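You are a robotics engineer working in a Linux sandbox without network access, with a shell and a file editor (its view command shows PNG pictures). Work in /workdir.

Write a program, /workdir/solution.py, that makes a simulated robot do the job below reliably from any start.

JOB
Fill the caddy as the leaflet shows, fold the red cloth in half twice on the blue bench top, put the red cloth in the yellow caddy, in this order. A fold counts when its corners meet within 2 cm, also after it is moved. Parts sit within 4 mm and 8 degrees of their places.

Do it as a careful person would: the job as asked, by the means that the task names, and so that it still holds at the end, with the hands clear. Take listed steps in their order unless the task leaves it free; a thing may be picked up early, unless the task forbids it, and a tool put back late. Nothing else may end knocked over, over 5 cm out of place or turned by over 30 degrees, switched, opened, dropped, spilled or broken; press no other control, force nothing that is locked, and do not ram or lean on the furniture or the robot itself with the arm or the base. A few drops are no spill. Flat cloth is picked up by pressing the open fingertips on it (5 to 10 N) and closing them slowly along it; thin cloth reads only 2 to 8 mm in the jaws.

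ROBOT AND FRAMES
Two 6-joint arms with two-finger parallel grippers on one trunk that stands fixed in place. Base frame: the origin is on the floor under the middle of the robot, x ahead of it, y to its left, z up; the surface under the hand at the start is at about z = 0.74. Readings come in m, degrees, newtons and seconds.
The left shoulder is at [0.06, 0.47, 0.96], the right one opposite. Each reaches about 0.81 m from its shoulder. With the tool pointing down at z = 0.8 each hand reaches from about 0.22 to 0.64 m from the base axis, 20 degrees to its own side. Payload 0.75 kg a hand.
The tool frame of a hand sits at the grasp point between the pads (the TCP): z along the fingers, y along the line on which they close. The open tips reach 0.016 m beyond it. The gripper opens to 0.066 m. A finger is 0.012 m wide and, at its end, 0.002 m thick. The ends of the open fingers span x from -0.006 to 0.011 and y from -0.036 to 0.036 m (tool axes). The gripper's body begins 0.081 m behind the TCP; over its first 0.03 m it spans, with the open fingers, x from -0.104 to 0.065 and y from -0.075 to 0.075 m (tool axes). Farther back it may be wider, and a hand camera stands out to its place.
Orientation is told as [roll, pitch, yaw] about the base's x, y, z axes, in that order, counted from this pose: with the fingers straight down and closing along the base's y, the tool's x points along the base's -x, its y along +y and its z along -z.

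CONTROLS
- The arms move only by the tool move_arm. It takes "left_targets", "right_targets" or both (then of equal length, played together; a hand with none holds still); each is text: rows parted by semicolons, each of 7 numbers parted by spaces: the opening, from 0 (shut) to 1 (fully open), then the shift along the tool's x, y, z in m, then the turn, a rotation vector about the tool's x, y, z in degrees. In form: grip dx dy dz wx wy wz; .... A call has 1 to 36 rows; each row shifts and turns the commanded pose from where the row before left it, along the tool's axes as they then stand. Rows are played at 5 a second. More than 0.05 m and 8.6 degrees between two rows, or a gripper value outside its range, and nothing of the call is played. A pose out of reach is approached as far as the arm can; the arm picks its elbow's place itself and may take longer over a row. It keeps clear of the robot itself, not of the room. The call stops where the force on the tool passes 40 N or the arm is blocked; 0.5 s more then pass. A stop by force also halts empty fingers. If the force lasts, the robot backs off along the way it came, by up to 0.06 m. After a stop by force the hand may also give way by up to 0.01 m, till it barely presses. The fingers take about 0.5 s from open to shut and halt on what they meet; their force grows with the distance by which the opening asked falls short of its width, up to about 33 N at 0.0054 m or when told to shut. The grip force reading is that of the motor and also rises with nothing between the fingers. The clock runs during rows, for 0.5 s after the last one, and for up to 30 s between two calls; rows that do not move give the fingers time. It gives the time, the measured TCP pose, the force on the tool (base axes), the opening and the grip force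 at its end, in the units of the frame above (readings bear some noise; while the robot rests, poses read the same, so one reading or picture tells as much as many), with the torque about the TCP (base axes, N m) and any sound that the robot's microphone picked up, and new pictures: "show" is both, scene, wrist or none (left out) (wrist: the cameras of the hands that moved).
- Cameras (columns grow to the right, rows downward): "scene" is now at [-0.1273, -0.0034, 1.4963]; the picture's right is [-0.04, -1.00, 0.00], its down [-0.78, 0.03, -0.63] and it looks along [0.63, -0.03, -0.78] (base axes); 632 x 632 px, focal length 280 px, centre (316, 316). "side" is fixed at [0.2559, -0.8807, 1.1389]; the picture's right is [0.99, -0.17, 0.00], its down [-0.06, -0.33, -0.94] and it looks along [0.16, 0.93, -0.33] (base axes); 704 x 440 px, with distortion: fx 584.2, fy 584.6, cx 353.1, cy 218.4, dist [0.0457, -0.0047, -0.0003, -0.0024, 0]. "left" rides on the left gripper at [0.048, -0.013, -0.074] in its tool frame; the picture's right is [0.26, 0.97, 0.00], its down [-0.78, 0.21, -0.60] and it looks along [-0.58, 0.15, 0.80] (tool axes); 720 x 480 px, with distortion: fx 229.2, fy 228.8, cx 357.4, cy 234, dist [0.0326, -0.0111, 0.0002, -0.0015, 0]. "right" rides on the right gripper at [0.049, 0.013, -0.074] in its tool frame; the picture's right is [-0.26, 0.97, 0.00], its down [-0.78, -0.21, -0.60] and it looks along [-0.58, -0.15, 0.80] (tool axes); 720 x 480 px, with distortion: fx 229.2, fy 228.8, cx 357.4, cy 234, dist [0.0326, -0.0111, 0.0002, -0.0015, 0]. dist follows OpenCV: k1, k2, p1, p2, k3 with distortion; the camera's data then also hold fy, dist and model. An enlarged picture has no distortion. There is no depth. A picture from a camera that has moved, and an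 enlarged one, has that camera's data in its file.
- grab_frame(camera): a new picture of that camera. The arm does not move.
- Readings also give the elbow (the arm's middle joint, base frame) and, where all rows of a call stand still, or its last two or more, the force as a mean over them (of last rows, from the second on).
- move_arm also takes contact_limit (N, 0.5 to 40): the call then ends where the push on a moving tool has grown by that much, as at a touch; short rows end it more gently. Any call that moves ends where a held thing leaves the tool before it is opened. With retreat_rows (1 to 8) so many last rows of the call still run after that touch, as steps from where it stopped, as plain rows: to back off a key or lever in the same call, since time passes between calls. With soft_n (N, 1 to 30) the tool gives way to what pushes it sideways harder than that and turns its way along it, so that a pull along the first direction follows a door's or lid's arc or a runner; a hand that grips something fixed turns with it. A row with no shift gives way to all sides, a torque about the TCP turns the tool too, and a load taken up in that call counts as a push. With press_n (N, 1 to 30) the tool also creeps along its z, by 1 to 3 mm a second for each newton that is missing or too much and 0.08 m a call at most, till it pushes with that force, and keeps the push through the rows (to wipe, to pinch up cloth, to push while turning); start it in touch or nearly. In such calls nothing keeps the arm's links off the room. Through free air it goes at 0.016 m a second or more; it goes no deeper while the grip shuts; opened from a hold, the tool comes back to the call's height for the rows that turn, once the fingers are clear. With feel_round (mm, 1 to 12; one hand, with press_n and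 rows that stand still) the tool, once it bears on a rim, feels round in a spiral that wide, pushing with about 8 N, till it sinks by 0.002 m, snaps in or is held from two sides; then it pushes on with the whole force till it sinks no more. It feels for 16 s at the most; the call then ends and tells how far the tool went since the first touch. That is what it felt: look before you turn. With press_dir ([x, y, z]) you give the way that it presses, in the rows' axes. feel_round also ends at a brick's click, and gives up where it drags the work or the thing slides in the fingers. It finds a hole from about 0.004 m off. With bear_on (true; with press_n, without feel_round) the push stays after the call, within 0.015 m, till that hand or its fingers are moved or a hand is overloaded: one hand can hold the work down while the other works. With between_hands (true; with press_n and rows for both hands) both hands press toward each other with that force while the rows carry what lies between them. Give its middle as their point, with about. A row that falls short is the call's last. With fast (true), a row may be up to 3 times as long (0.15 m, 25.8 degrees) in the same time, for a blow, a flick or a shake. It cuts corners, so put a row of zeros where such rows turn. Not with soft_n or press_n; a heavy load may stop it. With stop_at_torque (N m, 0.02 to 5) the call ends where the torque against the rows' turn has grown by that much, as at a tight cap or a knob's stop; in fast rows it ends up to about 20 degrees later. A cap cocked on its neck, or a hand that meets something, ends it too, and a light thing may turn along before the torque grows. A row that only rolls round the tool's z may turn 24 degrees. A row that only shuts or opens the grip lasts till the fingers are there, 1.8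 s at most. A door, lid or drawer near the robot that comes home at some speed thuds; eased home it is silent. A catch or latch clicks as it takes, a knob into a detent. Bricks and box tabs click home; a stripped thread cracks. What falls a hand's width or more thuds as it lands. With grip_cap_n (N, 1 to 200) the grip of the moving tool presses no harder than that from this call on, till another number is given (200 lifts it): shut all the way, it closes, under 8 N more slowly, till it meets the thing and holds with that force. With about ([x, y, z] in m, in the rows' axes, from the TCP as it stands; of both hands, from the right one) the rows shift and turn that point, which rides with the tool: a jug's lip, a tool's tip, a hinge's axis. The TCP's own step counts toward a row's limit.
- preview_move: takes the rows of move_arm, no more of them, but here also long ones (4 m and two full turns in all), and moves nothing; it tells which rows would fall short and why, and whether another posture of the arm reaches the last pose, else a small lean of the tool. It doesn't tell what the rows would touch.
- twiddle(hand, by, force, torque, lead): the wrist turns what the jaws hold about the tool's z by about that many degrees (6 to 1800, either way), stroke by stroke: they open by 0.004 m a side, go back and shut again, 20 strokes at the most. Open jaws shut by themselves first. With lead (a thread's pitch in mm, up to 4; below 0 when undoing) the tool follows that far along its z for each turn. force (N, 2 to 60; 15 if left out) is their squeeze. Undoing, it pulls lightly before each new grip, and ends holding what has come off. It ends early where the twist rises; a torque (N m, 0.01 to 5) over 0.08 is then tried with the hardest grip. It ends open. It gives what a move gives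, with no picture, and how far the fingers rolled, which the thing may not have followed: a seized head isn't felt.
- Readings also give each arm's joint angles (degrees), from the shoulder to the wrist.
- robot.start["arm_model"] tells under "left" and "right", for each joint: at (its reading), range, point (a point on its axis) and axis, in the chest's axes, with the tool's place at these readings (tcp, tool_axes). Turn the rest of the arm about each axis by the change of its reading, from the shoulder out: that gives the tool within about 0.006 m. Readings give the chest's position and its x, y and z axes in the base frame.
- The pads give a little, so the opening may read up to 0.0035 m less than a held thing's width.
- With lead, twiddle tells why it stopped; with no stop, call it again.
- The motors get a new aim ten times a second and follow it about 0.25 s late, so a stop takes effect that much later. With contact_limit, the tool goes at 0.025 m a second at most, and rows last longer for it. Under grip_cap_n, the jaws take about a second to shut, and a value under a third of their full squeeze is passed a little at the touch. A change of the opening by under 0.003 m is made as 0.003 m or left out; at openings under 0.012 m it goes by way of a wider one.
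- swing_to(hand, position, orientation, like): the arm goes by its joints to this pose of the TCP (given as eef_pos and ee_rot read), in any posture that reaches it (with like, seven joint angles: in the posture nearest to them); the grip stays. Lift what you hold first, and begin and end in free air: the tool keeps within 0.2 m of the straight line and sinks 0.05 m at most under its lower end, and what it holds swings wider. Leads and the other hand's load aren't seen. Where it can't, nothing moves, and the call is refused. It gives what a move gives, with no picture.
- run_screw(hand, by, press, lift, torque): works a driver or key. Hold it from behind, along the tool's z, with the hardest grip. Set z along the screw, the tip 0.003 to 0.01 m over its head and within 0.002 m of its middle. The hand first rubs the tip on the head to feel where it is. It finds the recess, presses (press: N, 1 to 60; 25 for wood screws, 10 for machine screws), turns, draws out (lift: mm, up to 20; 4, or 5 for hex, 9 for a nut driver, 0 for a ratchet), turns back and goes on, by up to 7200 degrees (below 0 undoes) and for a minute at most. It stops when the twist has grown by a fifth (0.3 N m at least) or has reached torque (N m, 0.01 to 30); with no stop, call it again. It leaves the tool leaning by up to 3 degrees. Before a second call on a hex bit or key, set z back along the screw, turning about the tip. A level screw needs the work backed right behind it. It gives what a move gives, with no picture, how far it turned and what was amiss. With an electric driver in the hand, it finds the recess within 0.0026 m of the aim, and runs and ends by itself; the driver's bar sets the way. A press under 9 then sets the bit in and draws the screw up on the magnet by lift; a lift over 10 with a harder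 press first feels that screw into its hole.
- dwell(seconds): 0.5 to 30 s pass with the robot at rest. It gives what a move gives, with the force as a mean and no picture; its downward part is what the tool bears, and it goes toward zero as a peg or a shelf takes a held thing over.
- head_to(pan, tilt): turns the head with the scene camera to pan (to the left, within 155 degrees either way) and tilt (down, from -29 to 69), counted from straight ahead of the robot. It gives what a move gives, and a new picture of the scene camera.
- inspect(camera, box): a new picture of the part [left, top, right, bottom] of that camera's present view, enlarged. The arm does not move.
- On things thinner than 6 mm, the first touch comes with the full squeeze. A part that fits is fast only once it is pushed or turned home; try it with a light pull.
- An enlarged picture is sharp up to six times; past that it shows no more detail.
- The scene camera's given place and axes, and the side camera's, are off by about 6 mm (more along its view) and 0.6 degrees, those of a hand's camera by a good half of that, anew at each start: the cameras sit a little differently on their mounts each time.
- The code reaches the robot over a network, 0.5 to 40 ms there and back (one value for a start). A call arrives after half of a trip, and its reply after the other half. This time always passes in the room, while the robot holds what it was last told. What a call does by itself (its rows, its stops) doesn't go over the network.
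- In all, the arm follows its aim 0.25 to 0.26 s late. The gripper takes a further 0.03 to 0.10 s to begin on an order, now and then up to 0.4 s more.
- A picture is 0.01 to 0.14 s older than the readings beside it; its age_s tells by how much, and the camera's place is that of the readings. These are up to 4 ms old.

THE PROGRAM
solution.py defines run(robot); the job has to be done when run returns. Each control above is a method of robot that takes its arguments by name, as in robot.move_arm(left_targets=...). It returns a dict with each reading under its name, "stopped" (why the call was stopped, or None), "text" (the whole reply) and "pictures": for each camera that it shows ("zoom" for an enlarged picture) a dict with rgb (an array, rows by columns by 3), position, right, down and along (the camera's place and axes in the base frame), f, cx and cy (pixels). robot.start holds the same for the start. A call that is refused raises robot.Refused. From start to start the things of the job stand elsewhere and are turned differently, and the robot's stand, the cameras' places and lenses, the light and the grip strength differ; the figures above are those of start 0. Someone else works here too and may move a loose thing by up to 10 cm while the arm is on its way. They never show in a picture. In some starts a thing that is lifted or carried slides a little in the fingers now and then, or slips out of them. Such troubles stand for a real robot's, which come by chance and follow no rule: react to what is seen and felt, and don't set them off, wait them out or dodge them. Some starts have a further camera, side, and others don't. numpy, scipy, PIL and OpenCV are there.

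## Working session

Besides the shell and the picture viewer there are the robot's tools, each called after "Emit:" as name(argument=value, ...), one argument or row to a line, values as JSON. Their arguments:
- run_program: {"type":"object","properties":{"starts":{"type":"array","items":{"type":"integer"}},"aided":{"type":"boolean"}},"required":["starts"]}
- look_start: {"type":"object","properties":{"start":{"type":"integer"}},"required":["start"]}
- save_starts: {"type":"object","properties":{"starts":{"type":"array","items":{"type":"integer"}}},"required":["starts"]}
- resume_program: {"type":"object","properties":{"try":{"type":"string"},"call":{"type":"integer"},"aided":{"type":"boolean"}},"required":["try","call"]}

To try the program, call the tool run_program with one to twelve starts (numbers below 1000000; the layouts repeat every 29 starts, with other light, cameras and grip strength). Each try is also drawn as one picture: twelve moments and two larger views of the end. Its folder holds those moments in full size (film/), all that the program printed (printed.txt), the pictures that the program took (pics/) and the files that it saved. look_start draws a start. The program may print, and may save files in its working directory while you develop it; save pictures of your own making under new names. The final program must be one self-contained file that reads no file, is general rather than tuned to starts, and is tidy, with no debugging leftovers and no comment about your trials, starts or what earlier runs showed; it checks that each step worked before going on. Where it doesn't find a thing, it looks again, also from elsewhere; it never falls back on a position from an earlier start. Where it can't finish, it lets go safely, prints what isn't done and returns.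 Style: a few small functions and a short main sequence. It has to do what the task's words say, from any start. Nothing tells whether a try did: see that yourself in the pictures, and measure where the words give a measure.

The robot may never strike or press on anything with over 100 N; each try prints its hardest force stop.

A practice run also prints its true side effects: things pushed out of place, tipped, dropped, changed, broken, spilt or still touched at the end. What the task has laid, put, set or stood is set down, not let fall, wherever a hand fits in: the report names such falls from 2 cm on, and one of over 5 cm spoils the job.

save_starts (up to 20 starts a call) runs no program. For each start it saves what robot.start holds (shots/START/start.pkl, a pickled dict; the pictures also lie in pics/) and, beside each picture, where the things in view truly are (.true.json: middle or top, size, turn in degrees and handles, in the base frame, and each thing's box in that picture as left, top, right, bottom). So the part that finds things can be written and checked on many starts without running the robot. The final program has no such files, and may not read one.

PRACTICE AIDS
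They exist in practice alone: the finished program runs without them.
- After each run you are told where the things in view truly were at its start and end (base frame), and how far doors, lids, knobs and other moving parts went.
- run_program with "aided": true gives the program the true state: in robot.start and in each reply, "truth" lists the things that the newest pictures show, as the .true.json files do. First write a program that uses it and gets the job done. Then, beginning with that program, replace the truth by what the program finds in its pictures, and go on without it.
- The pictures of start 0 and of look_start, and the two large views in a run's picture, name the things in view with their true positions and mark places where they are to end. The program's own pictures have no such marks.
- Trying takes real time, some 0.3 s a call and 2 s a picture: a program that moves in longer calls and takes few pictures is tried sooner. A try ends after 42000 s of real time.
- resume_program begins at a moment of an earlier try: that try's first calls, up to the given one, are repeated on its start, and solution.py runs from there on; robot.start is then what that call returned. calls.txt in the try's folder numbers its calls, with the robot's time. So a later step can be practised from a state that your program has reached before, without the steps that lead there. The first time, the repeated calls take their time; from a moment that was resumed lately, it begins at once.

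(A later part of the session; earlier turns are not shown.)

```bash
cd /workdir && cat src/a_base.py src/b_view.py src/b_item.py
```

```text
"""Fill the sampling caddy, fold the cloth twice and lay it in the caddy.

Poses are 4 x 4 matrices in the base frame; lengths are in metres.
"""
import collections
import contextlib
import itertools
import re

import cv2
import numpy as np
from scipy.spatial.transform import Rotation

inv, norm, rad = np.linalg.inv, np.linalg.norm, np.radians
UP = np.array([0.0, 0.0, 1.0])
DOWN = np.diag([-1.0, 1.0, -1.0])   # the tool's axes with the fingers straight down
TIP = np.array([[1, 0, 0, 0.0025], [0, 1, 0, 0], [0, 0, 1, 0.016], [0, 0, 0, 1]])   # between the fingertips
BENCH = 0.74
RIM = 0.034                         # height of the caddy's block of holes
WALL = 0.0255                       # height of the caddy's walls
FLOOR = 0.005                       # height of the caddy's floor
BAY = np.array([-0.028, 0, FLOOR])  # the middle of the caddy's open bay
HOLES = {                           # x, y and radius in the caddy's frame, as the leaflet shows
    "red": (0.1, -0.099, 0.0185), "green": (0.1, -0.052, 0.0185),
    "blue": (0.1, -0.005, 0.0185), "purple": (0.1, 0.042, 0.0185),
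    "spirit": (0.1, 0.079, 0.0134), "thermometer": (0.0825, 0.109, 0.0077),
    "marker": (0.1175, 0.109, 0.0077)}


class Trouble(Exception):
    """A step did not work."""


# ---------------------------------------------------------------- geometry

def turn(vector):
    return Rotation.from_rotvec(vector).as_matrix()


def frame(axes=np.eye(3), origin=(0, 0, 0)):
    pose = np.eye(4)
    pose[:3, :3], pose[:3, 3] = axes, origin
    return pose


def nudge(step):
    """The pose of a shift and a rotation vector."""
    return frame(turn(step[3:6]), step[:3])


def twist(pose):
    return np.r_[pose[:3, 3], Rotation.from_matrix(pose[:3, :3]).as_rotvec()]


def apply(pose, points):
    return np.asarray(points) @ pose[:3, :3].T + pose[:3, 3]


def apply_each(poses, edges):
    return np.einsum("kij,snj->skni", poses[:, :3, :3], edges) + poses[:, None, :3, 3]


def shifted(pose, by):
    return frame(pose[:3, :3], pose[:3, 3] + by)


def gap(start, goal):
    """Shift and rotation vector from one pose to another, in base axes."""
    return np.r_[(goal - start)[:3, 3], twist(goal @ inv(start))[3:]]


def blend(start, goal, share):
    step = gap(start, goal) * share
    return frame(turn(step[3:]) @ start[:3, :3], start[:3, 3] + step[:3])


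def unit(vector):
    return vector / (norm(vector, axis=-1, keepdims=True) + 1e-12)


def heading(vector):
    return np.arctan2(vector[1], vector[0])


def along(angle):
    return np.array([np.cos(angle), np.sin(angle), 0.0])


def tool_pose(point, yaw, tilt=0.0):
    """The fingers lean from straight down toward `yaw` and close level, across it."""
    return frame(turn(UP * yaw) @ turn([0, -tilt, 0]) @ DOWN, point)


def tip_pose(point, yaw, tilt=0.0, roll=0.0):
    """The same with the fingertips at the point, and rolled about the level line along `yaw`."""
    return frame(turn(along(yaw) * roll) @ tool_pose(point, yaw, tilt)[:3, :3], point) @ inv(TIP)


def leaned(pose, spin):
    """A tool's pose turned about its fingertips."""
    tips = pose @ TIP
    return frame(turn(spin) @ tips[:3, :3], tips[:3, 3]) @ inv(TIP)


def on_bench(point, yaw=0.0):
    return frame(turn(UP * yaw), (point[0], point[1], BENCH))


def slopes(function, at):
    """The value of a function and its Jacobian."""
    value = function(at)
    return value, np.stack([(function(at + 1e-5 * e) - value) / 1e-5 for e in np.eye(len(at))], 1)


# ---------------------------------------------------------------- pictures

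MOUNT_SPREAD = np.array([0.0025, 0.0025, 0.0035, 0.004, 0.004, 0.004])   # how far a hand's camera may sit off its place


class View:
    """A picture with its camera's pose and lens."""

    def __init__(self, picture):
        axes = np.c_[picture["right"], picture["down"], picture["along"]]
        self.rgb = cv2.GaussianBlur(picture["rgb"].astype(np.float32), (0, 0), 0.8)
        self.told = frame(Rotation.from_matrix(axes).as_matrix(), picture["position"])
        self.pose = self.told
        self.focal = np.array([picture["f"], picture.get("fy", picture["f"])])
        self.centre = np.array([picture["cx"], picture["cy"]]) - 0.5
        self.dist = np.array(picture.get("dist", np.zeros(5)), float)

    def pixel(self, points, pose=None):
        """Where points of the base frame show; those behind the camera fall outside."""
        local = apply(inv(self.pose if pose is None else pose), points)
        x, y = (np.clip(local[..., i] / np.maximum(local[..., 2], 1e-4), -2.2, 2.2) for i in (0, 1))
        k1, k2, p1, p2, k3 = self.dist
        r = np.minimum(x * x + y * y, 4)
        return self.centre + self.focal * np.stack(
            [x * k + 2 * p1 * x * y + p2 * (r + 2 * x * x), y * k + p1 * (r + 2 * y * y) + 2 * p2 * x * y], -1)

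    def on_plane(self, pixels, height):
        """The points at a given height that show at pixels of an undistorted picture."""
        flat = (pixels - self.centre) / self.focal
        rays = np.insert(flat, 2, 1, axis=-1) @ self.pose[:3, :3].T
        return self.pose[:3, 3] + rays * (height - self.pose[2, 3]) / rays[..., 2:]

    def outline(self, mask, height):
        """The outline of the mask's largest patch, taken to lie at a given height."""
        mask = cv2.morphologyEx(mask.astype(np.uint8), cv2.MORPH_CLOSE, np.ones((3, 3)))
        patches = cv2.findContours(mask, cv2.RETR_EXTERNAL, cv2.CHAIN_APPROX_NONE)[0]
        if not patches:
            raise Trouble("nothing of that colour is in view")
        return self.on_plane(max(patches, key=cv2.contourArea)[:, 0], height)

    def box(self, points):
        """The part of the picture that holds the points."""
        pixels, size = self.pixel(points), np.array(self.rgb.shape[1::-1])
        low, high = np.clip(pixels.min(0), 0, size), np.clip(pixels.max(0), 0, size)
        half = size / 2 * np.clip(((high - low) / size).max(), 1 / 6, 1)
        middle = np.clip((low + high) / 2, half, size - half)
        return [int(round(v)) for v in np.r_[middle - half, middle + half]]


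def sample(image, pixels):
    pixels = pixels.astype(np.float32)
    return cv2.remap(image, pixels[..., 0], pixels[..., 1], cv2.INTER_LINEAR, borderValue=(np.nan,) * 4)


def yellowness(rgb):
    """From 0.2 to 0.6 on the caddy, about 0 on wood and white, below 0 on the bench."""
    red, green, blue = np.moveaxis(rgb, -1, 0)
    return (green - blue - np.abs(red - green)) / (rgb.max(-1) + 10)


def middles(ends):
    """Middle and outward normal of short edges given by the pixels of their two ends."""
    return ends.mean(0), unit((ends[1] - ends[0])[..., ::-1] * [-1, 1])


def fit_edges(project, strength, spread, reaches):
    """Fit a model's edges to a picture.

    project(x) gives the edges' ends in pixels, strength(pixels) the step across them along
    rows of pixels; spread is the prior's deviation of x. Gives x, its information matrix and
    which edges were met.
    """
    x, prior = np.zeros(len(spread)), np.diag(1 / np.square(spread))
    for reach in reaches:
        middle, normal = middles(project(x))
        steps = np.arange(-reach - 2, reach + 2.1, 0.5)
        step = np.nan_to_num(strength(middle[:, None] + steps[:, None] * normal[:, None]))
        peaks = (step[:, 1:-1] > 1) & (step[:, 1:-1] >= np.maximum(step[:, :-2], step[:, 2:]))
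        steps, seen = steps[2:-2], peaks.any(1)
        best = np.argmax(peaks * (step * np.exp(-0.5 * (steps / reach) ** 2))[:, 1:-1], 1) + 1
        before, peak, after = (step[np.arange(len(step)), best + i] for i in (-1, 0, 1))
        fine = 0.25 * np.clip((before - after) / np.minimum(before - 2 * peak + after, -1e-6), -2, 2)
        found = middle + (steps[best] + fine)[:, None] * normal
        for scale in reach / np.array([3, 3, 5, 5]):
            miss, slope = slopes(lambda y: ((project(y).mean(0) - found) * normal).sum(1), x)
            weight = seen / (2 * scale * (1 + (miss / scale) ** 2)) ** 2
            information = slope.T @ (slope * weight[:, None])
            x = x - np.linalg.solve(information + prior, slope.T @ (weight * miss) + prior @ x)
    return x, information, seen & (np.abs(miss) < reaches[-1] / 3)


def fit_fingers(view, mount):
    """The error of a hand camera's mount, from the dark ends of the open fingers; its information; the edges met."""
    outline = np.array([(0.0167, 0.0509, -0.024), (0.0082, 0.0346, 0.016), (0.0082, 0.033, 0.016),
                        (-0.0017, 0.033, 0.016), (-0.0043, 0.033, 0.002)])
    lines = [np.linspace(a, b, int(norm(b - a) / 0.0015) + 1)[1:-1] for a, b in itertools.pairwise(outline)]
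    edges = np.concatenate([[line[:-1], line[1:]] for line in lines], 1)
    edges, bright = np.concatenate([edges, edges[::-1] * [1, -1, 1]], 1), view.rgb.max(2)

    def strength(pixels):
        rows = sample(bright, pixels)
        return (rows[:, 4:] - rows[:, :-4]) / 8

    def fit(start):
        x, information, met = fit_edges(lambda x: view.pixel(edges, mount @ nudge(start + x)), strength,
                                        2 * MOUNT_SPREAD, (12, 8, 5, 3, 3))
        return start + x, information, met

    return max((fit(np.r_[shift, np.zeros(4)]) for shift in itertools.product((-0.005, 0, 0.005), repeat=2)),
               key=lambda fit: fit[2].sum())


# ---------------------------------------------------------------- the caddy

def caddy_edges(eye):
    """Short edges on the caddy's outline and round its holes, seen from a point; all in the caddy's frame.

    The yellow lies to their left. Also tells which of them are rims of plain holes.
    """
    corners = [(-0.13, -0.124), (0.07, -0.124), (0.13, -0.124), (0.13, 0.124), (0.07, 0.124), (-0.13, 0.124)]
    edges = []
    for a, b in itertools.pairwise(np.insert(corners + corners[:1], 2, 0, axis=1)):
        height = 0 if np.cross(eye - a, b - a)[2] > 0 else RIM if min(a[0], b[0]) > 0 else WALL
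        shares = np.arange(0.0035, norm(b - a), 0.007)
        edges += [(a + unit(b - a) * share + UP * height, unit(b - a), False) for share in shares]
    for (x, y, radius), angle in itertools.product(HOLES.values(), rad(np.arange(0, 360, 12))):
        plain = radius < 0.015
        edges.append(([x, y, RIM] + along(angle) * (radius if plain else 0.0227), along(angle - np.pi / 2), plain))
    points, ways, plain = map(np.array, zip(*edges))
    return points + 0.0005 * np.array([-1, 1])[:, None, None] * ways, plain


def best_overlap(view, poses, blur=2):
    """Of many similar poses of the caddy, the one whose edges lie best on the picture's."""
    edges, plain = caddy_edges(apply(inv(poses[len(poses) // 2]), view.pose[:3, 3]))
    score = cv2.GaussianBlur(np.clip(yellowness(view.rgb), 0, 0.2), (0, 0), blur)
    middle, normal = middles(view.pixel(apply_each(poses, edges[:, ~plain])))
    inner, outer = (sample(score, middle + side * blur * normal) for side in (-1.5, 1.5))
    return poses[np.argmax(np.nansum(inner - outer, 1))]


def fit_caddy(view, caddy, spread=(0.01, 0.04), reaches=(24, 14, 8, 5, 3, 3)):
    """The camera pose from which the caddy looks as it does, its information, and the edges met."""
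    edges, plain = caddy_edges(apply(inv(caddy), view.pose[:3, 3]))
    edges = apply(caddy, edges)

    def strength(pixels):
        rows = sample(view.rgb, pixels)
        wide = np.pad(rows, ((0, 0), (8, 3), (0, 0)), "edge")
        yellow, red = yellowness(wide), wide[..., 0] + 1
        inner = np.minimum(yellow[:, :-15], yellow[:, 5:-10])
        fall = np.where(plain[:, None], 1 - red[:, 15:] / red[:, 5:-10], inner - yellow[:, 15:])
        return norm(rows[:, :-4] - rows[:, 4:], axis=2) / 12 * np.clip(fall / 0.08 - 1, 0, 1) * (inner > 0.06)

    x, information, met = max((fit_edges(lambda x: view.pixel(edges, view.pose @ nudge(x)), strength, np.repeat(spread, 3),
                                         reaches[first:]) for first in range(len(reaches) - 2)), key=lambda fit: fit[2].sum())
    return view.pose @ nudge(x), information, met


def search_caddy(view, caddy):
    """The same for a camera whose pose is only roughly known."""
    spins = turn(rad(list(itertools.product(range(-8, 9), range(-8, 9), range(-10, 11, 2)))))
    seen, fits = best_overlap(view, np.array([view.pose @ frame(spin) @ inv(view.pose) @ caddy for spin in spins]), 4), []
    for lean in ((0, 0, 0), (0.04, 0, 0), (-0.04, 0, 0), (0, 0.04, 0), (0, -0.04, 0)):
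        guess = seen @ frame(turn(lean))
        eye, information, met = fit_caddy(view, guess)
        fits.append((caddy @ inv(guess) @ eye, information, met))
    return max(fits, key=lambda fit: fit[2].sum())


def spot_caddy(view):
    """The square of the caddy's size that best covers a scene picture's largest yellow patch."""
    outline, squares = view.outline(yellowness(view.rgb) > 0.17, BENCH + 0.015), []
    for yaw in rad(np.arange(0, 90, 1.5)):
        plan = on_bench(outline.mean(0), yaw) @ frame(origin=(-0.32, -0.32, 0))
        top = cv2.fillPoly(np.zeros((160, 160), np.float32), [np.int32(apply(inv(plan), outline)[:, :2] / 0.004 + 0.5)], 1)
        _, score, _, place = cv2.minMaxLoc(cv2.blur(top, (57, 57)) + cv2.blur(top, (65, 65)) - cv2.blur(top, (75, 75)))
        squares.append((score, yaw, *apply(plan, np.r_[place, 0] * 0.004)))
    _, yaw, *point = max(squares)
    return on_bench(point, yaw)


def find_caddy(view):
    """Search an enlarged scene picture for the caddy's pose."""
    square, fits = spot_caddy(view), []
    for quarter in (0, 90, 180, 270):
        caddy = square @ frame(turn(UP * rad(quarter)))
        for shifts, spins, blur in ((np.arange(-10, 11) * 0.006, np.arange(-9, 10, 3), 5), (np.arange(-4, 5) * 0.003, range(-3, 4), 2)):
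            poses = [caddy @ frame(turn(UP * rad(spin))) for spin in spins]
            caddy = best_overlap(view, np.array([shifted(pose, (x, y, 0)) for pose in poses for x in shifts for y in shifts]), blur)
        eye, _, met = fit_caddy(view, caddy, (0.02, 0.03), (8, 5, 3, 3))
        fits.append((view.pose @ inv(eye) @ caddy, met.sum()))
    pose, met = max(fits, key=lambda fit: fit[1])
    if met < 120:
        raise Trouble("the caddy isn't in this picture")
    return pose


# ---------------------------------------------------------------- the cloth and the bench

def redness(rgb):
    """About 0.6 on the cloth; below 0.2 on the bench, the caddy and wood."""
    red, green, blue = np.moveaxis(rgb, -1, 0)
    return (red - green - np.abs(green - blue)) / (red + 20)


class Cloth:
    """The cloth as a picture shows it. Its corners go near left, near right, far right, far left."""

    def __init__(self, view):
        self.view, self.outline = view, view.outline(redness(view.rgb) > 0.2, BENCH + 0.002)
        angle = rad((cv2.minAreaRect(self.outline[:, :2].astype(np.float32))[2] + 45) % 90 - 45)
        self.corners = np.array([self.outline[np.argmax(self.outline @ along(angle + way))]
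                                 for way in rad([135, 225, 315, 45])])
        self.middle = self.corners.mean(0)
        self.leftward = unit(self.corners[0] - self.corners[1])
        self.ahead = np.cross(self.leftward, UP)
        self.width = norm(self.corners[0] - self.corners[1])
        self.sides = norm(self.corners[[3, 2]] - self.corners[[0, 1]], axis=1)
        self.depth = self.sides.max()

    def rim(self, point, way):
        """Where the outline is met from a point within it, along a way."""
        offsets = self.outline - point
        ahead = offsets[(np.abs(offsets @ np.cross(UP, way)) < 0.02) & (offsets @ way > 0)] @ way
        if not len(ahead):
            raise Trouble("the cloth is out of shape")
        return point + way * np.median(ahead)

    def side_frame(self, right, length):
        """A frame at a right corner, with its y along the near or far side there, fitted over some length."""
        across, onward = ((self.outline - self.corners[right]) @ way for way in (self.leftward, self.ahead))
        side = (np.abs(onward) < 0.035) & (across > 0.02) & (across < length)
        if side.sum() < 10:
            raise Trouble("the cloth is out of shape")
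        return on_bench(self.corner(right), heading(self.ahead) - np.polyfit(across[side], onward[side], 1)[0])

    def corner(self, which, later=None):
        """A corner of the box that holds all the layers there, in this picture or a later one."""
        ways, outline = np.array([self.ahead, self.leftward]), (Cloth(later) if later else self).outline
        ways *= np.sign(ways @ (self.corners[which] - self.middle))[:, None]
        corner = outline[np.argmax(outline @ ways.sum(0))]
        near = outline[norm(outline - corner, axis=1) < 0.04]
        return np.percentile(near @ ways.T, 92, axis=0) @ ways + UP * BENCH

    def shows(self, view):
        """Whether another picture has red all over the cloth's inner part, wherever no finger hides it."""
        rgb = sample(view.rgb, view.pixel(0.7 * self.outline[None] + 0.3 * self.middle))
        red = redness(rgb)[rgb.max(-1) > 70] > 0.2
        return red.sum() > 0.9 * len(red)

    def fit(self, view):
        """The camera pose from which the outline looks as it does, its information, and the edges met."""
        red, edges = redness(view.rgb), np.stack([self.outline[:-12:8], self.outline[12::8]])

        def strength(pixels):
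            rows = sample(red, pixels)
            return (rows[:, :-4] - rows[:, 4:]) / 0.1 * (sample(view.rgb.max(2), pixels)[:, 4:] > 70)

        x, information, met = fit_edges(lambda x: view.pixel(edges, view.pose @ nudge(x)),
                                        strength, np.repeat([0.008, 0.015], 3), (24, 12, 6, 4))
        return view.pose @ nudge(x), information, met


def find_brink(view, xs, ys):
    """Which of the ys is the bench's left edge, where its blue gives way to the pale wall beyond."""
    rgb = sample(view.rgb, view.pixel(np.stack(np.broadcast_arrays(xs[:, None], ys, BENCH), -1)))
    inner, outer = rgb[:, :-8] + 1, rgb[:, 8:] + 1
    steps = np.log(outer[..., 0] / inner[..., 0])
    fading = np.log(inner[..., 2] / outer[..., 2]) + steps
    steps = np.where((inner[..., 2] > np.maximum(inner[..., 0], 70)) & (fading > 0.1), steps, 0)
    score = np.convolve(np.nan_to_num(steps).clip(0).mean(0), np.ones(5) / 5, "same")
    if score.max() < 0.03:
        raise Trouble("the bench's edge isn't in view")
    return ys[4 + score.argmax()]
# ---------------------------------------------------------------- the parts

Part = collections.namedtuple("Part", "name cap body height radius shoulder cap_radius cap_foot grip")
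BOTTLE = (0.085, 0.0177, 0.06, 0.0135, 0.07, 0.087)
PEN = (0.125, 0.0067, 0.1, 0.0077, 0.1, 0.114)
PARTS = [*(Part(colour, colour, "white", *BOTTLE) for colour in ("purple", "blue", "green", "red")),
         Part("spirit", "black", "black", 0.089, 0.0124, 0.062, 0.0095, 0.072, 0.089),
         Part("thermometer", "orange", "grey", *PEN), Part("marker", "black", "black", *PEN)]

PALETTE = [                         # how things show, in shade and in gloss
    ("bench", 130, 155, 180), ("bench", 158, 176, 200), ("white", 215, 215, 215), ("grey", 115, 120, 132),
    ("black", 55, 52, 56), ("black", 85, 84, 90), ("yellow", 200, 175, 50), ("yellow", 235, 225, 150),
    ("yellow", 160, 130, 30), ("orange", 225, 135, 50), ("orange", 230, 160, 95), ("purple", 170, 88, 208),
    ("blue", 70, 125, 215), ("blue", 105, 155, 230), ("green", 80, 187, 117), ("red", 217, 86, 85),
    ("red", 225, 135, 133)]


def colours(view):
    """For each pixel, the name of the nearest colour of the palette; the bench sets the white balance."""
    def tone(rgb):
        return np.log(np.asarray(rgb) + 12) @ [[1.6, 0, 0.15], [-1.6, 1, 0.15], [0, -1, 0.15]]

    ahead = view.on_plane(np.indices(view.rgb.shape[:2])[::-1].transpose(1, 2, 0), BENCH)[..., 0]
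    bench = view.rgb[(view.rgb[..., 2] > 1.1 * view.rgb[..., 0] + 5) & (ahead > 0.25) & (ahead < 0.85)]
    gains = PALETTE[0][1:] / np.median(bench, 0) if len(bench) else np.ones(3)
    tones = tone(view.rgb * np.sqrt(gains * gains.mean()))
    return np.array([name for name, *_ in PALETTE])[np.argmin([norm(tones - tone(rgb), axis=2) for _, *rgb in PALETTE], 0)]


def coverage(view, mask, feet, heights, widths):
    """For each foot of a standing part, the share of points at these heights and sideways offsets that fall on the mask."""
    sides = unit(np.cross(UP, feet - view.pose[:3, 3]))[:, None]
    height, width = np.array(list(itertools.product(heights, widths))).T[..., None]
    return np.nan_to_num(sample(mask.astype(np.float32), view.pixel(feet[:, None] + UP * height + sides * width))).mean(1)


def likeness(view, masks, part, feet):
    """For each foot, how well the colours on and round the part's cap and body fit, from 0 to 1."""
    def share(which, heights, widths):
        return coverage(view, masks[which], feet, heights, widths)

    cap, body = np.linspace(part.cap_foot, part.height, 4), np.linspace(part.height - 0.08, part.cap_foot - 0.025, 5)
    inside, outside = np.array([-0.7, 0, 0.7]), np.array([-1, 1])
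    return (share(0, cap, inside * part.cap_radius) * (0.4 + 0.6 * share(1, body, inside * part.radius))
            * (1 - share(0, cap, outside * (part.cap_radius + 0.004)))
            * (1 - share(0, [part.height + 1.5 * part.cap_radius + 0.004], inside * part.cap_radius) / 2)
            * (1 - share(1, body, outside * (part.radius + 0.004))))


def find_part(view, part):
    """The likeliest poses of a standing part in a picture, best first."""
    tones = colours(view)
    masks, cap = (tones == part.cap, tones == part.body), (part.cap_foot + part.height) / 2
    feet = view.on_plane(np.argwhere(masks[0][::2, ::2])[:, ::-1] * 2, BENCH + 0.002 + cap) - UP * cap
    feet = feet[(feet[:, 0] > 0.17) & (feet[:, 0] < 0.8)][:30000]
    scores = likeness(view, masks, part, feet) if len(feet) else np.zeros(1)
    for _ in range(4):
        if scores.max() > 0.15:
            yield frame(origin=feet[scores.argmax()])
            scores = scores * (norm(feet - feet[scores.argmax()], axis=1) > 0.03)


def part_edges(part, eye):
    """Short edges on a part's outline and under its cap, seen from a point; all in the part's frame."""
    facing, edges = heading(eye), []
    for radius, low, high in ((part.radius, 0.001, part.shoulder), (part.cap_radius, part.cap_foot, part.height - 0.001)):
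        half = np.arccos(min(radius / norm(eye[:2]), 1))
        for side, z in itertools.product((-half, half), np.arange(low + 0.002, high - 0.002, 0.002)):
            edges.append([along(facing + side) * radius + UP * (z + end) for end in (0, 0.0005)])
        rims = [(low, eye[2] > 0 or low > 0.001)] + [(high, eye[2] < high)] * (low > 0.001)
        for z, near in rims:
            for angle in np.linspace(-half, half, 20) if near else np.linspace(half, 2 * np.pi - half, 28):
                edges.append([along(facing + angle + end) * radius + UP * z for end in (-0.02, 0.02)])
    return np.transpose(edges, (1, 0, 2))


def contrast(before, after):
    """Over 1 where two colours differ clearly."""
    return norm(before - after, axis=-1) / (0.0125 * (before + after).mean(-1) + 2)


def fit_part(view, part, pose, spread):
    """A part's pose (origin at its foot) fitted to a picture, and the share of its edges there that were met.

    The spread bounds the shift of its top and its lean from the given pose.
    """
    edges = part_edges(part, apply(inv(pose), view.pose[:3, 3])) - UP * part.height
    smooth, blurred = (cv2.GaussianBlur(view.rgb, (0, 0), sigma) for sigma in (1, 2.5))
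    steps = np.random.default_rng(0).uniform(-1, 1, (3000, 6)) * np.r_[spread, 0]
    tops = pose @ frame(origin=UP * part.height) @ np.array([nudge(step) for step in steps])
    middle, normal = middles(view.pixel(apply_each(tops, edges[:, ::2])))
    scores = np.nansum(np.minimum(contrast(sample(blurred, middle + 2 * normal), sample(blurred, middle - 2 * normal)), 6), 1)

    def strength(pixels):
        rows = sample(smooth, pixels)
        return np.log2(1 + contrast(rows[:, :-4], rows[:, 4:]))

    fits = []
    for top in tops[np.argsort(-scores)[:6]]:
        x, _, met = fit_edges(lambda x: view.pixel(apply(top @ nudge(np.r_[x, 0]), edges)), strength,
                              np.array(spread) / 2, (10, 6, 4, 3, 3))
        top = top @ nudge(np.r_[x, 0])
        shown = np.isfinite(sample(smooth[..., 0], view.pixel(apply(top, edges)))).mean()
        fits.append((top @ frame(origin=-UP * part.height), met.mean() / max(shown, 0.6)))
    return max(fits, key=lambda fit: fit[1])


def fit_near(view, part, pose):
    """The same for a standing part near a pose; where its edges are faint, the search starts from its colours."""
    fits = [fit_part(view, part, pose, (0.015, 0.015, 0.009, 0.02, 0.02))]
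    if fits[0][1] < 0.55:
        fits += [fit_part(view, part, pose, spread)
                 for spread in ((0.027, 0.027, 0.012, 0.03, 0.03), (0.012, 0.012, 0.009, 0.13, 0.13))]
        seeded = [fit_part(view, part, guess, (0.004, 0.004, 0.008, 0.02, 0.02)) for guess in find_part(view, part)]
        fits += [fit for fit in seeded if norm((fit[0] - pose)[:2, 3]) < 0.03]
    return max(fits, key=lambda fit: fit[1])
```

```bash
cd /workdir && cat src/c_arm.py
```

```text
# ---------------------------------------------------------------- the arms

JOINTS = [0, 1, 3, 4, 5, 6]
STRETCH = 0.588                     # the wrist's greatest working distance from the shoulder
STIFFNESS = np.array([43, 150, 130, 10, 37, 10])   # of the joints, N m per radian
WRIST = 0.2                         # from the wrist to the TCP


class Arm:
    """One arm. It learns how the true hand differs from the readings and makes up for friction."""

    def __init__(self, cell, side):
        self.cell, self.side = cell, side
        model, chest = cell.reply["arm_model"][side], np.array(cell.reply["chest position"])
        self.pivots = np.array(model["point"])[JOINTS] + chest
        self.axes = unit(np.array(model["axis"])[JOINTS])
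        self.zero = rad(model["at"])[JOINTS]
        self.limits = rad(model["range"])[JOINTS]
        self.rest = frame(Rotation.from_matrix(np.transpose(model["tool_axes"])).as_matrix(), model["tcp"] + chest)
        self.shoulder = self.pivots[1]
        self.aim = self.read()
        self.mount = inv(self.aim) @ cell.lenses[side].told
        # Errors: six joint offsets, the camera's mount, and the arm's place in the scene camera's frame.
        self.errors = np.zeros(16)
        self.doubt = np.diag(np.square([0.01, 0.012, 0.02, 0.04, 0.03, 0.04, *MOUNT_SPREAD, 0.011, 0.011, 0.002, 0.01]))
        self.leaning = np.zeros(6)  # the way each joint moved last
        self.stopped = False
        self.grip = 1.0
        self.held = None            # the pose of a held part in the tool's frame

    def reading(self, name):
        return self.cell.reply[f"{self.side}_{name}"]

    def read(self):
        axes = Rotation.from_euler("xyz", self.reading("ee_rot"), degrees=True).as_matrix()
        return frame(axes @ DOWN, self.reading("eef_pos"))

    def chain(self, angles):
        """The tool's pose at these joint angles, and its Jacobian."""
        pose, pivots, axes = np.eye(4), [], []
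        for pivot, axis, spin in zip(self.pivots, self.axes, turn(self.axes * (angles - self.zero)[:, None])):
            pivots.append(apply(pose, pivot))
            axes.append(pose[:3, :3] @ axis)
            pose = pose @ frame(spin, pivot - spin @ pivot)
        pose = pose @ self.rest
        return pose, np.c_[np.cross(axes, pose[:3, 3] - pivots), axes].T

    def solve(self, goal, angles):
        """Joint angles near the given ones that reach the goal, or come within a centimetre of it."""
        for damping in np.repeat([1e-6, 1e-3], 30):
            pose, jacobian = self.chain(angles)
            miss = gap(pose, goal)
            if norm(miss) < 2e-5:
                return angles
            step = np.linalg.solve(jacobian.T @ jacobian + damping * np.eye(6), jacobian.T @ miss)
            angles = angles + step * min(1, 0.3 / norm(step))
        if norm(miss) > 0.01:
            raise Trouble(f"the {self.side} hand can't reach {goal[:3, 3].round(2)}")
        return angles

    def angles(self):
        return self.solve(self.read(), rad(self.reading("joint angles"))[JOINTS])

    def stand(self, errors):
        return frame(turn(UP * errors[15]), errors[12:15] + self.shoulder) @ frame(origin=-self.shoulder)

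    def hand(self, angles=None, errors=None):
        """The true pose of the tool."""
        errors = self.errors if errors is None else errors
        return self.stand(errors) @ self.chain((self.angles() if angles is None else angles) + errors[:6])[0]

    def tip(self):
        return (self.hand() @ TIP)[:3, 3]

    def eye(self, angles=None, errors=None):
        """The true pose of the hand's camera."""
        return self.hand(angles, errors) @ self.mount @ nudge((self.errors if errors is None else errors)[6:12])

    def motors(self, goal, near):
        """The joint readings at which the tool truly is at the goal."""
        return self.solve(inv(self.stand(self.errors)) @ goal, near + self.errors[:6]) - self.errors[:6]

    def learn(self, mismatch, noise):
        """Update the errors so that a measurement's mismatch shrinks (a Kalman step)."""
        miss, slope = slopes(mismatch, self.errors)
        gain = self.doubt @ slope.T @ inv(slope @ self.doubt @ slope.T + noise)
        self.errors = self.errors - gain @ miss
        self.doubt = self.doubt - gain @ slope @ self.doubt + np.diag([1e-6] * 6 + [0] * 10)

    def learn_eye(self, eye, information):
        angles = self.angles()
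        self.learn(lambda errors: twist(inv(eye) @ self.eye(angles, errors)),
                   inv(information + np.eye(6)) + np.diag(np.repeat([0.0008, 0.0025], 3) ** 2))

    def lag(self, angles, leaning):
        """How far the joints rest from their aims, by weight and by friction."""
        lever = norm(self.chain(angles)[0][:2, 3] - self.shoulder[:2]) - 0.05 * abs(np.sin(angles[[1, 2, 4]].sum()))
        sag = np.array([0, 2.8 * lever, 0.35, 0, 0, 0])
        return rad(sag - leaning * np.array([0.13, 0.15 + 1.8 * lever, 0.55, 0.2, 0.3, 0.25]))

    def bearing(self, point):
        return heading(point - self.shoulder)

    def stretch(self, pose):
        return norm(pose[:3, 3] - WRIST * pose[:3, 2] - self.shoulder)

    def reaches(self, pose):
        return self.stretch(pose) <= STRETCH

    def bend(self, pose):
        """The sine of the angle by which the tool points below the forearm; near 0 the wrist would spin."""
        wrist = pose[:3, 3] - WRIST * pose[:3, 2] - self.shoulder
        slope = np.arcsin(wrist[2] / norm(wrist)) - np.arccos(min(norm(wrist) / 0.6, 1))
        return unit(wrist[:2]) @ pose[:2, 2] * np.sin(slope) - pose[2, 2] * np.cos(slope)

    def least_tilt(self, point):
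        """The least lean from straight down with which the tool reaches a point (inf: it can't)."""
        return next((tilt for tilt in rad(np.arange(0, 71, 2))
                     if self.reaches(tool_pose(point, self.bearing(point), tilt))), np.inf)

    def raised(self, pose, height):
        """A pose lifted by some height, and drawn toward the shoulder as far as the arm needs."""
        pose = shifted(pose, UP * height)
        while not self.reaches(pose):
            pose = shifted(pose, -0.005 * along(self.bearing(pose[:3, 3])))
        return pose

    def eased(self, pose):
        """A pose leaned about its fingertips as far as the arm needs to reach it."""
        axis = unit(np.cross(pose[:3, 2], pose[:3, 3] - self.shoulder))
        for angle in rad(np.arange(70)):
            if self.reaches(leaned(pose, axis * angle)):
                return leaned(pose, axis * angle)
        raise Trouble(f"the {self.side} hand can't reach {pose[:3, 3].round(2)}")

    def aims(self, path):
        """The poses to command so that the tool truly follows a path."""
        angles = self.angles()
        bias = 0 if self.stopped else angles - self.solve(self.aim, angles) - self.lag(angles, self.leaning)
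        aims = []
        for pose in path:
            ahead = self.motors(pose, angles)
            self.leaning = np.where(np.abs(ahead - angles) > rad(0.04), np.sign(ahead - angles), self.leaning)
            angles = ahead
            aims.append(self.chain(angles - self.lag(angles, self.leaning) - bias)[0])
        return aims

    def move(self, *goals, **options):
        return self.cell.move({self: goals}, **options)

    def settle(self, goal, within=0.002, tries=4):
        for _ in range(tries):
            if norm(gap(self.hand(), goal) * np.repeat([1, 0.1], 3)) < within:
                break
            self.move(goal)

    def jaws(self, *openings, **options):
        """Work the fingers, one row for each opening, while the tool stays."""
        return self.cell.play({self: [(self.aim, opening) for opening in openings]}, **options)

    def loaded(self, aim, force):
        """The aim with which the soft joints push by a further force."""
        angles = self.solve(aim, self.angles())
        return self.chain(angles + force @ self.chain(angles)[1][:3] / STIFFNESS)[0]

    def press(self, pose, newtons, way=-UP):
        """Bear on the bench with the fingertips of a pose, learning where it is. Gives the aim without the push."""
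        for _ in range(5):
            self.settle(shifted(pose, -way * 0.012), 0.003)
            self.move(pose, step=0.004)
            light = self.aim
            self.touched=self.hand() #DEV
            self.cell.play({self: [(self.loaded(light, way * newtons * share), self.grip) for share in (0.4, 0.7, 1, 1)]})
            angles, miss = self.angles(), (self.hand() - pose) @ TIP
            print('felt',way[1:],mm(miss[:3,3]),self.reading('force')) #DEV
            self.learn(lambda errors: way @ ((self.hand(angles, errors) - pose) @ TIP)[:3, 3:], [[0.001 ** 2]])
            if abs(way @ miss[:3, 3]) < 0.0025:
                return light
            self.cell.play({self: [(light, self.grip)]})
        raise Trouble(f"the {self.side} hand doesn't find the bench")

    def creep(self, point, shift):
        """Shift a point of the tool by a few millimetres, without reversing the shoulder or elbow.
        Gives the shift that is due."""
        angles = self.angles()
        pose, jacobian = self.chain(angles + self.errors[:6])
        lever = jacobian[:3] + np.cross(jacobian[3:].T, pose[:3, :3] @ point).T
        step = np.linalg.solve(jacobian, [0, 0, shift[2], 0, 0, 0])
        onward = np.where(np.isin(range(6), (1, 2)) & (step * self.leaning < 0), 0, step)
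        if 0.4 * shift[2] ** 2 < lever[2] @ onward * shift[2] < 2 * shift[2] ** 2:
            step = onward
        sideways = lever[:2, [0, 4]]
        step[[0, 4]] += np.linalg.solve(sideways.T @ sideways + 0.005 * np.eye(2), sideways.T @ (shift - lever @ step)[:2])
        before, self.leaning = self.leaning, np.where(np.abs(step) > rad(0.03), np.sign(step), self.leaning)
        slack = 0.8 * (self.lag(angles, before) - self.lag(angles, self.leaning))
        self.cell.play({self: [(self.chain(self.solve(self.aim, angles) + step + slack)[0], self.grip)]})
        return lever @ step

    def posture(self, goal):
        """The joint readings for a pose, with the elbow up and all joints within their ranges."""
        side = 1 if self.side == "left" else -1
        bearing = self.bearing(goal[:3, 3])
        spin = (bearing - heading(goal[:3, 1]) + 1.5 * np.pi) % (2 * np.pi) - np.pi
        angles = self.motors(goal, np.array([-side * bearing, 0.4, 1.3, 0, 1.2, -side * spin]))
        if np.any(np.abs(angles - self.limits.mean(1)) > np.diff(self.limits)[:, 0] / 2 - rad(4)):
            raise Trouble(f"the {self.side} arm has no posture for {goal[:3, 3].round(2)}")
        return angles

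    def swing(self, goal):
        """Go through free air to a pose, by the joints; this also tells the arm's aim anew."""
        angles = self.posture(goal)
        self.leaning = np.sign(angles - self.angles())
        aim = self.chain(angles - self.lag(angles, self.leaning))[0]
        euler = Rotation.from_matrix(aim[:3, :3] @ DOWN).as_euler("xyz", degrees=True)
        try:
            self.cell.call("swing_to", hand=self.side, position=aim[:3, 3].tolist(), orientation=euler.tolist(),
                           like=np.insert(np.degrees(angles), 2, 0).tolist())
            self.aim, self.stopped = aim, False
        except self.cell.robot.Refused:
            self.carry(goal)

    def carry(self, goal):
        """Go gently to a pose by the joints, never below the lower end."""
        start, end = self.angles(), self.posture(goal)
        count = int(np.abs(end - start).max() / rad(5)) + 2
        path = [self.hand(angles) for angles in np.linspace(start, end, count)]
        low = min(path[0][2, 3], goal[2, 3])
        self.move(*(shifted(pose, UP * max(0, low - pose[2, 3])) for pose in path[1:]))

    def park(self):
        side = 1 if self.side == "left" else -1
        aside = tool_pose((0.27, 0.62 * side, 1.08), rad(35 * side))
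        if norm(gap(self.hand(), aside)[:3]) > 0.05:
            self.swing(aside)

    def look(self, points=None):
        """A picture of the hand's camera, enlarged on the points if any are given."""
        view = self.cell.picture(self.side, self.eye(), points)
        view.pose = self.eye()
        return view

    def sight_fingers(self):
        """Learn how the camera sits, from the open fingers in its picture. Tells whether they were seen clearly."""
        x, information, met = fit_fingers(self.look(), self.mount)
        print('fingers',self.side,met.mean().round(2),(x*U).round(1)) #DEV
        if met.mean() > 0.7:
            self.learn(lambda errors: errors[6:12] - x, inv(information + np.eye(6)) + np.diag(np.square(MOUNT_SPREAD / 6)))
        return met.mean() > 0.7

    def sight(self, fit, least, within, points=None):
        """Measure the camera's pose on the caddy; learn from it if enough edges are met and the pose is near enough."""
        view = self.look(points)
        eye, information, met = fit(view, self.cell.caddy)
        print('calib',self.side,met.sum(),(gap(view.pose,eye)*U).round(1)) #DEV
        if met.sum() >= least and norm(gap(view.pose, eye)[:3]) < within:
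            self.learn_eye(eye, information)


def short_rows(rows):
    """Each arm's list of (pose, opening), with long steps cut into those that a call allows."""
    short, aims = {arm: [] for arm in rows}, [arm.aim for arm in rows]
    for row in zip(*rows.values()):
        steps = [gap(aim, pose) for aim, (pose, _) in zip(aims, row)]
        parts = 1 + int(max(max(norm(step[:3]) / 0.049, norm(step[3:]) / rad(8.4)) for step in steps))
        for arm, aim, (pose, opening) in zip(rows, aims, row):
            short[arm] += [(blend(aim, pose, (i + 1) / parts), opening) for i in range(parts)]
        aims = [pose for pose, _ in row]
    return short


def row_text(aim, rows):
    steps = [twist(inv(a) @ b) * np.repeat([1, 180 / np.pi], 3) for a, b in itertools.pairwise([aim, *(pose for pose, _ in rows)])]
    return ";".join(" ".join(f"{value:.5f}" for value in [opening, *step]) for step, (_, opening) in zip(steps, rows))


class Cell:
    """The robot and what it knows of the bench."""

    def __init__(self, robot):
        self.robot, self.reply = robot, robot.start
        self.lenses = {name: View(picture) for name, picture in robot.start["pictures"].items()}
        self.left, self.right = self.arms = [Arm(self, side) for side in ("left", "right")]
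        self.scene_error = np.eye(4)
        self.caddy = None           # its pose

    def call(self, control, **arguments):
        reply = getattr(self.robot, control)(**arguments)
        if "left_eef_pos" in reply:
            self.reply = reply
        return reply

    def picture(self, camera, pose, points):
        if points is None:
            return View(self.call("grab_frame", camera=camera)["pictures"][camera])
        self.lenses[camera].pose = pose
        return View(self.call("inspect", camera=camera, box=self.lenses[camera].box(points))["pictures"]["zoom"])

    def scene(self, points=None):
        """A picture of the scene camera, enlarged on the points if any are given."""
        view = self.picture("scene", self.scene_error @ self.lenses["scene"].told, points)
        view.pose = self.scene_error @ view.told
        return view

    def clear(self):
        """Take the empty hands out of the scene camera's view."""
        for arm in self.arms:
            if arm.grip > 0:
                arm.park()

    def turn_head(self, pan):
        """Turn the scene camera, which keeps the error of its mount. Gives its picture."""
        before, view = self.lenses["scene"].told, View(self.call("head_to", pan=pan, tilt=50)["pictures"]["scene"])
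        self.scene_error = view.told @ inv(before) @ self.scene_error @ before @ inv(view.told)
        self.lenses["scene"], view.pose = view, self.scene_error @ view.told
        return view

    def play(self, rows, **options):
        """Command each arm's list of (pose, opening). Cloth that gathers in the fingers can end a call
        as if it had left them; then the rest is played anew."""
        for _ in range(20):
            rows = short_rows(rows)
            count = min(36, *map(len, rows.values()))
            reply = self.call("move_arm", **options,
                              **{f"{arm.side}_targets": row_text(arm.aim, rows[arm][:count]) for arm in rows})
            stop = reply["stopped"]
            if any(float(miss) > 0.005 for miss in re.findall(r"short by ([\d.]+) m", reply["text"])):
                stop = "a hand has fallen short of its aim"
            for arm in rows:
                aim, arm.grip = rows[arm][count - 1]
                arm.aim, arm.stopped = arm.read() if stop else aim, bool(stop)
            if stop and ("left the tool" not in stop or any(arm.held is not None for arm in rows)):
                raise Trouble(stop)
            done = min(int(re.search(r"\d+", stop)[0]), count) - 1 if stop else count
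            rows = {arm: todo[done:] for arm, todo in rows.items()}
            if not all(rows.values()):
                return
        raise Trouble("the cloth keeps slipping")

    def move(self, goals, step=0.035, **options):
        """Take arms together along straight lines through their lists of true poses."""
        paths, starts = {arm: [] for arm in goals}, [arm.hand() for arm in goals]
        for ends in zip(*goals.values()):
            steps = [gap(a, b) for a, b in zip(starts, ends)]
            parts = 1 + int(max(max(norm(s[:3]) / step, norm(s[3:]) / rad(7)) for s in steps))
            for arm, a, b in zip(goals, starts, ends):
                paths[arm] += [blend(a, b, (i + 1) / parts) for i in range(parts)]
            starts = ends
        return self.play({arm: [(aim, arm.grip) for aim in arm.aims(path)] for arm, path in paths.items()}, **options)


def caddy_corners(caddy, margin=0.0):
    return apply(caddy, list(itertools.product((-0.13 - margin, 0.13 + margin), (-0.124 - margin, 0.124 + margin), (0, RIM))))


def survey(cell):
    """Find the caddy, and level the scene camera on it."""
    cell.clear()
    for pan in (0, -20, 20):
        with contextlib.suppress(Trouble):
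            seen = find_caddy(cell.scene(caddy_corners(spot_caddy(cell.turn_head(pan)), 0.05)))
            cell.caddy = on_bench(seen[:3, 3], heading(seen[:, 0]))
            cell.scene_error = cell.caddy @ inv(seen) @ cell.scene_error
            return
    raise Trouble("the caddy isn't seen")


def calibrate(arm):
    """Look at the fingers, and at the caddy from several postures, to learn the arm's errors."""
    middle, mount_known = arm.cell.caddy[:3, 3], False
    bearing, distance = arm.bearing(middle), min(norm((middle - arm.shoulder)[:2]), 0.68)
    arm.jaws(1)
    for height, back, swerve, spin, margin in ((0.28, 0.1, 0, 0, 0.08), (0.2, 0.06, 0.12, -50, 0.05),
                                               (0.2, 0.06, -0.12, 50, 0.04), (0.24, 0.2, 0, 0, 0.04)):
        point = on_bench(arm.shoulder + along(bearing + swerve) * (distance - back))[:3, 3] + UP * height
        tilt = max(min(np.arctan2(norm((middle - point)[:2]), height) - rad(25), rad(36)), arm.least_tilt(point))
        arm.swing(arm.eased(tool_pose(point, heading(middle - point), tilt) @ frame(turn(UP * rad(spin)))))
        mount_known = mount_known or arm.sight_fingers()
        arm.sight(search_caddy, 140, 0.06, caddy_corners(arm.cell.caddy, margin))
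```

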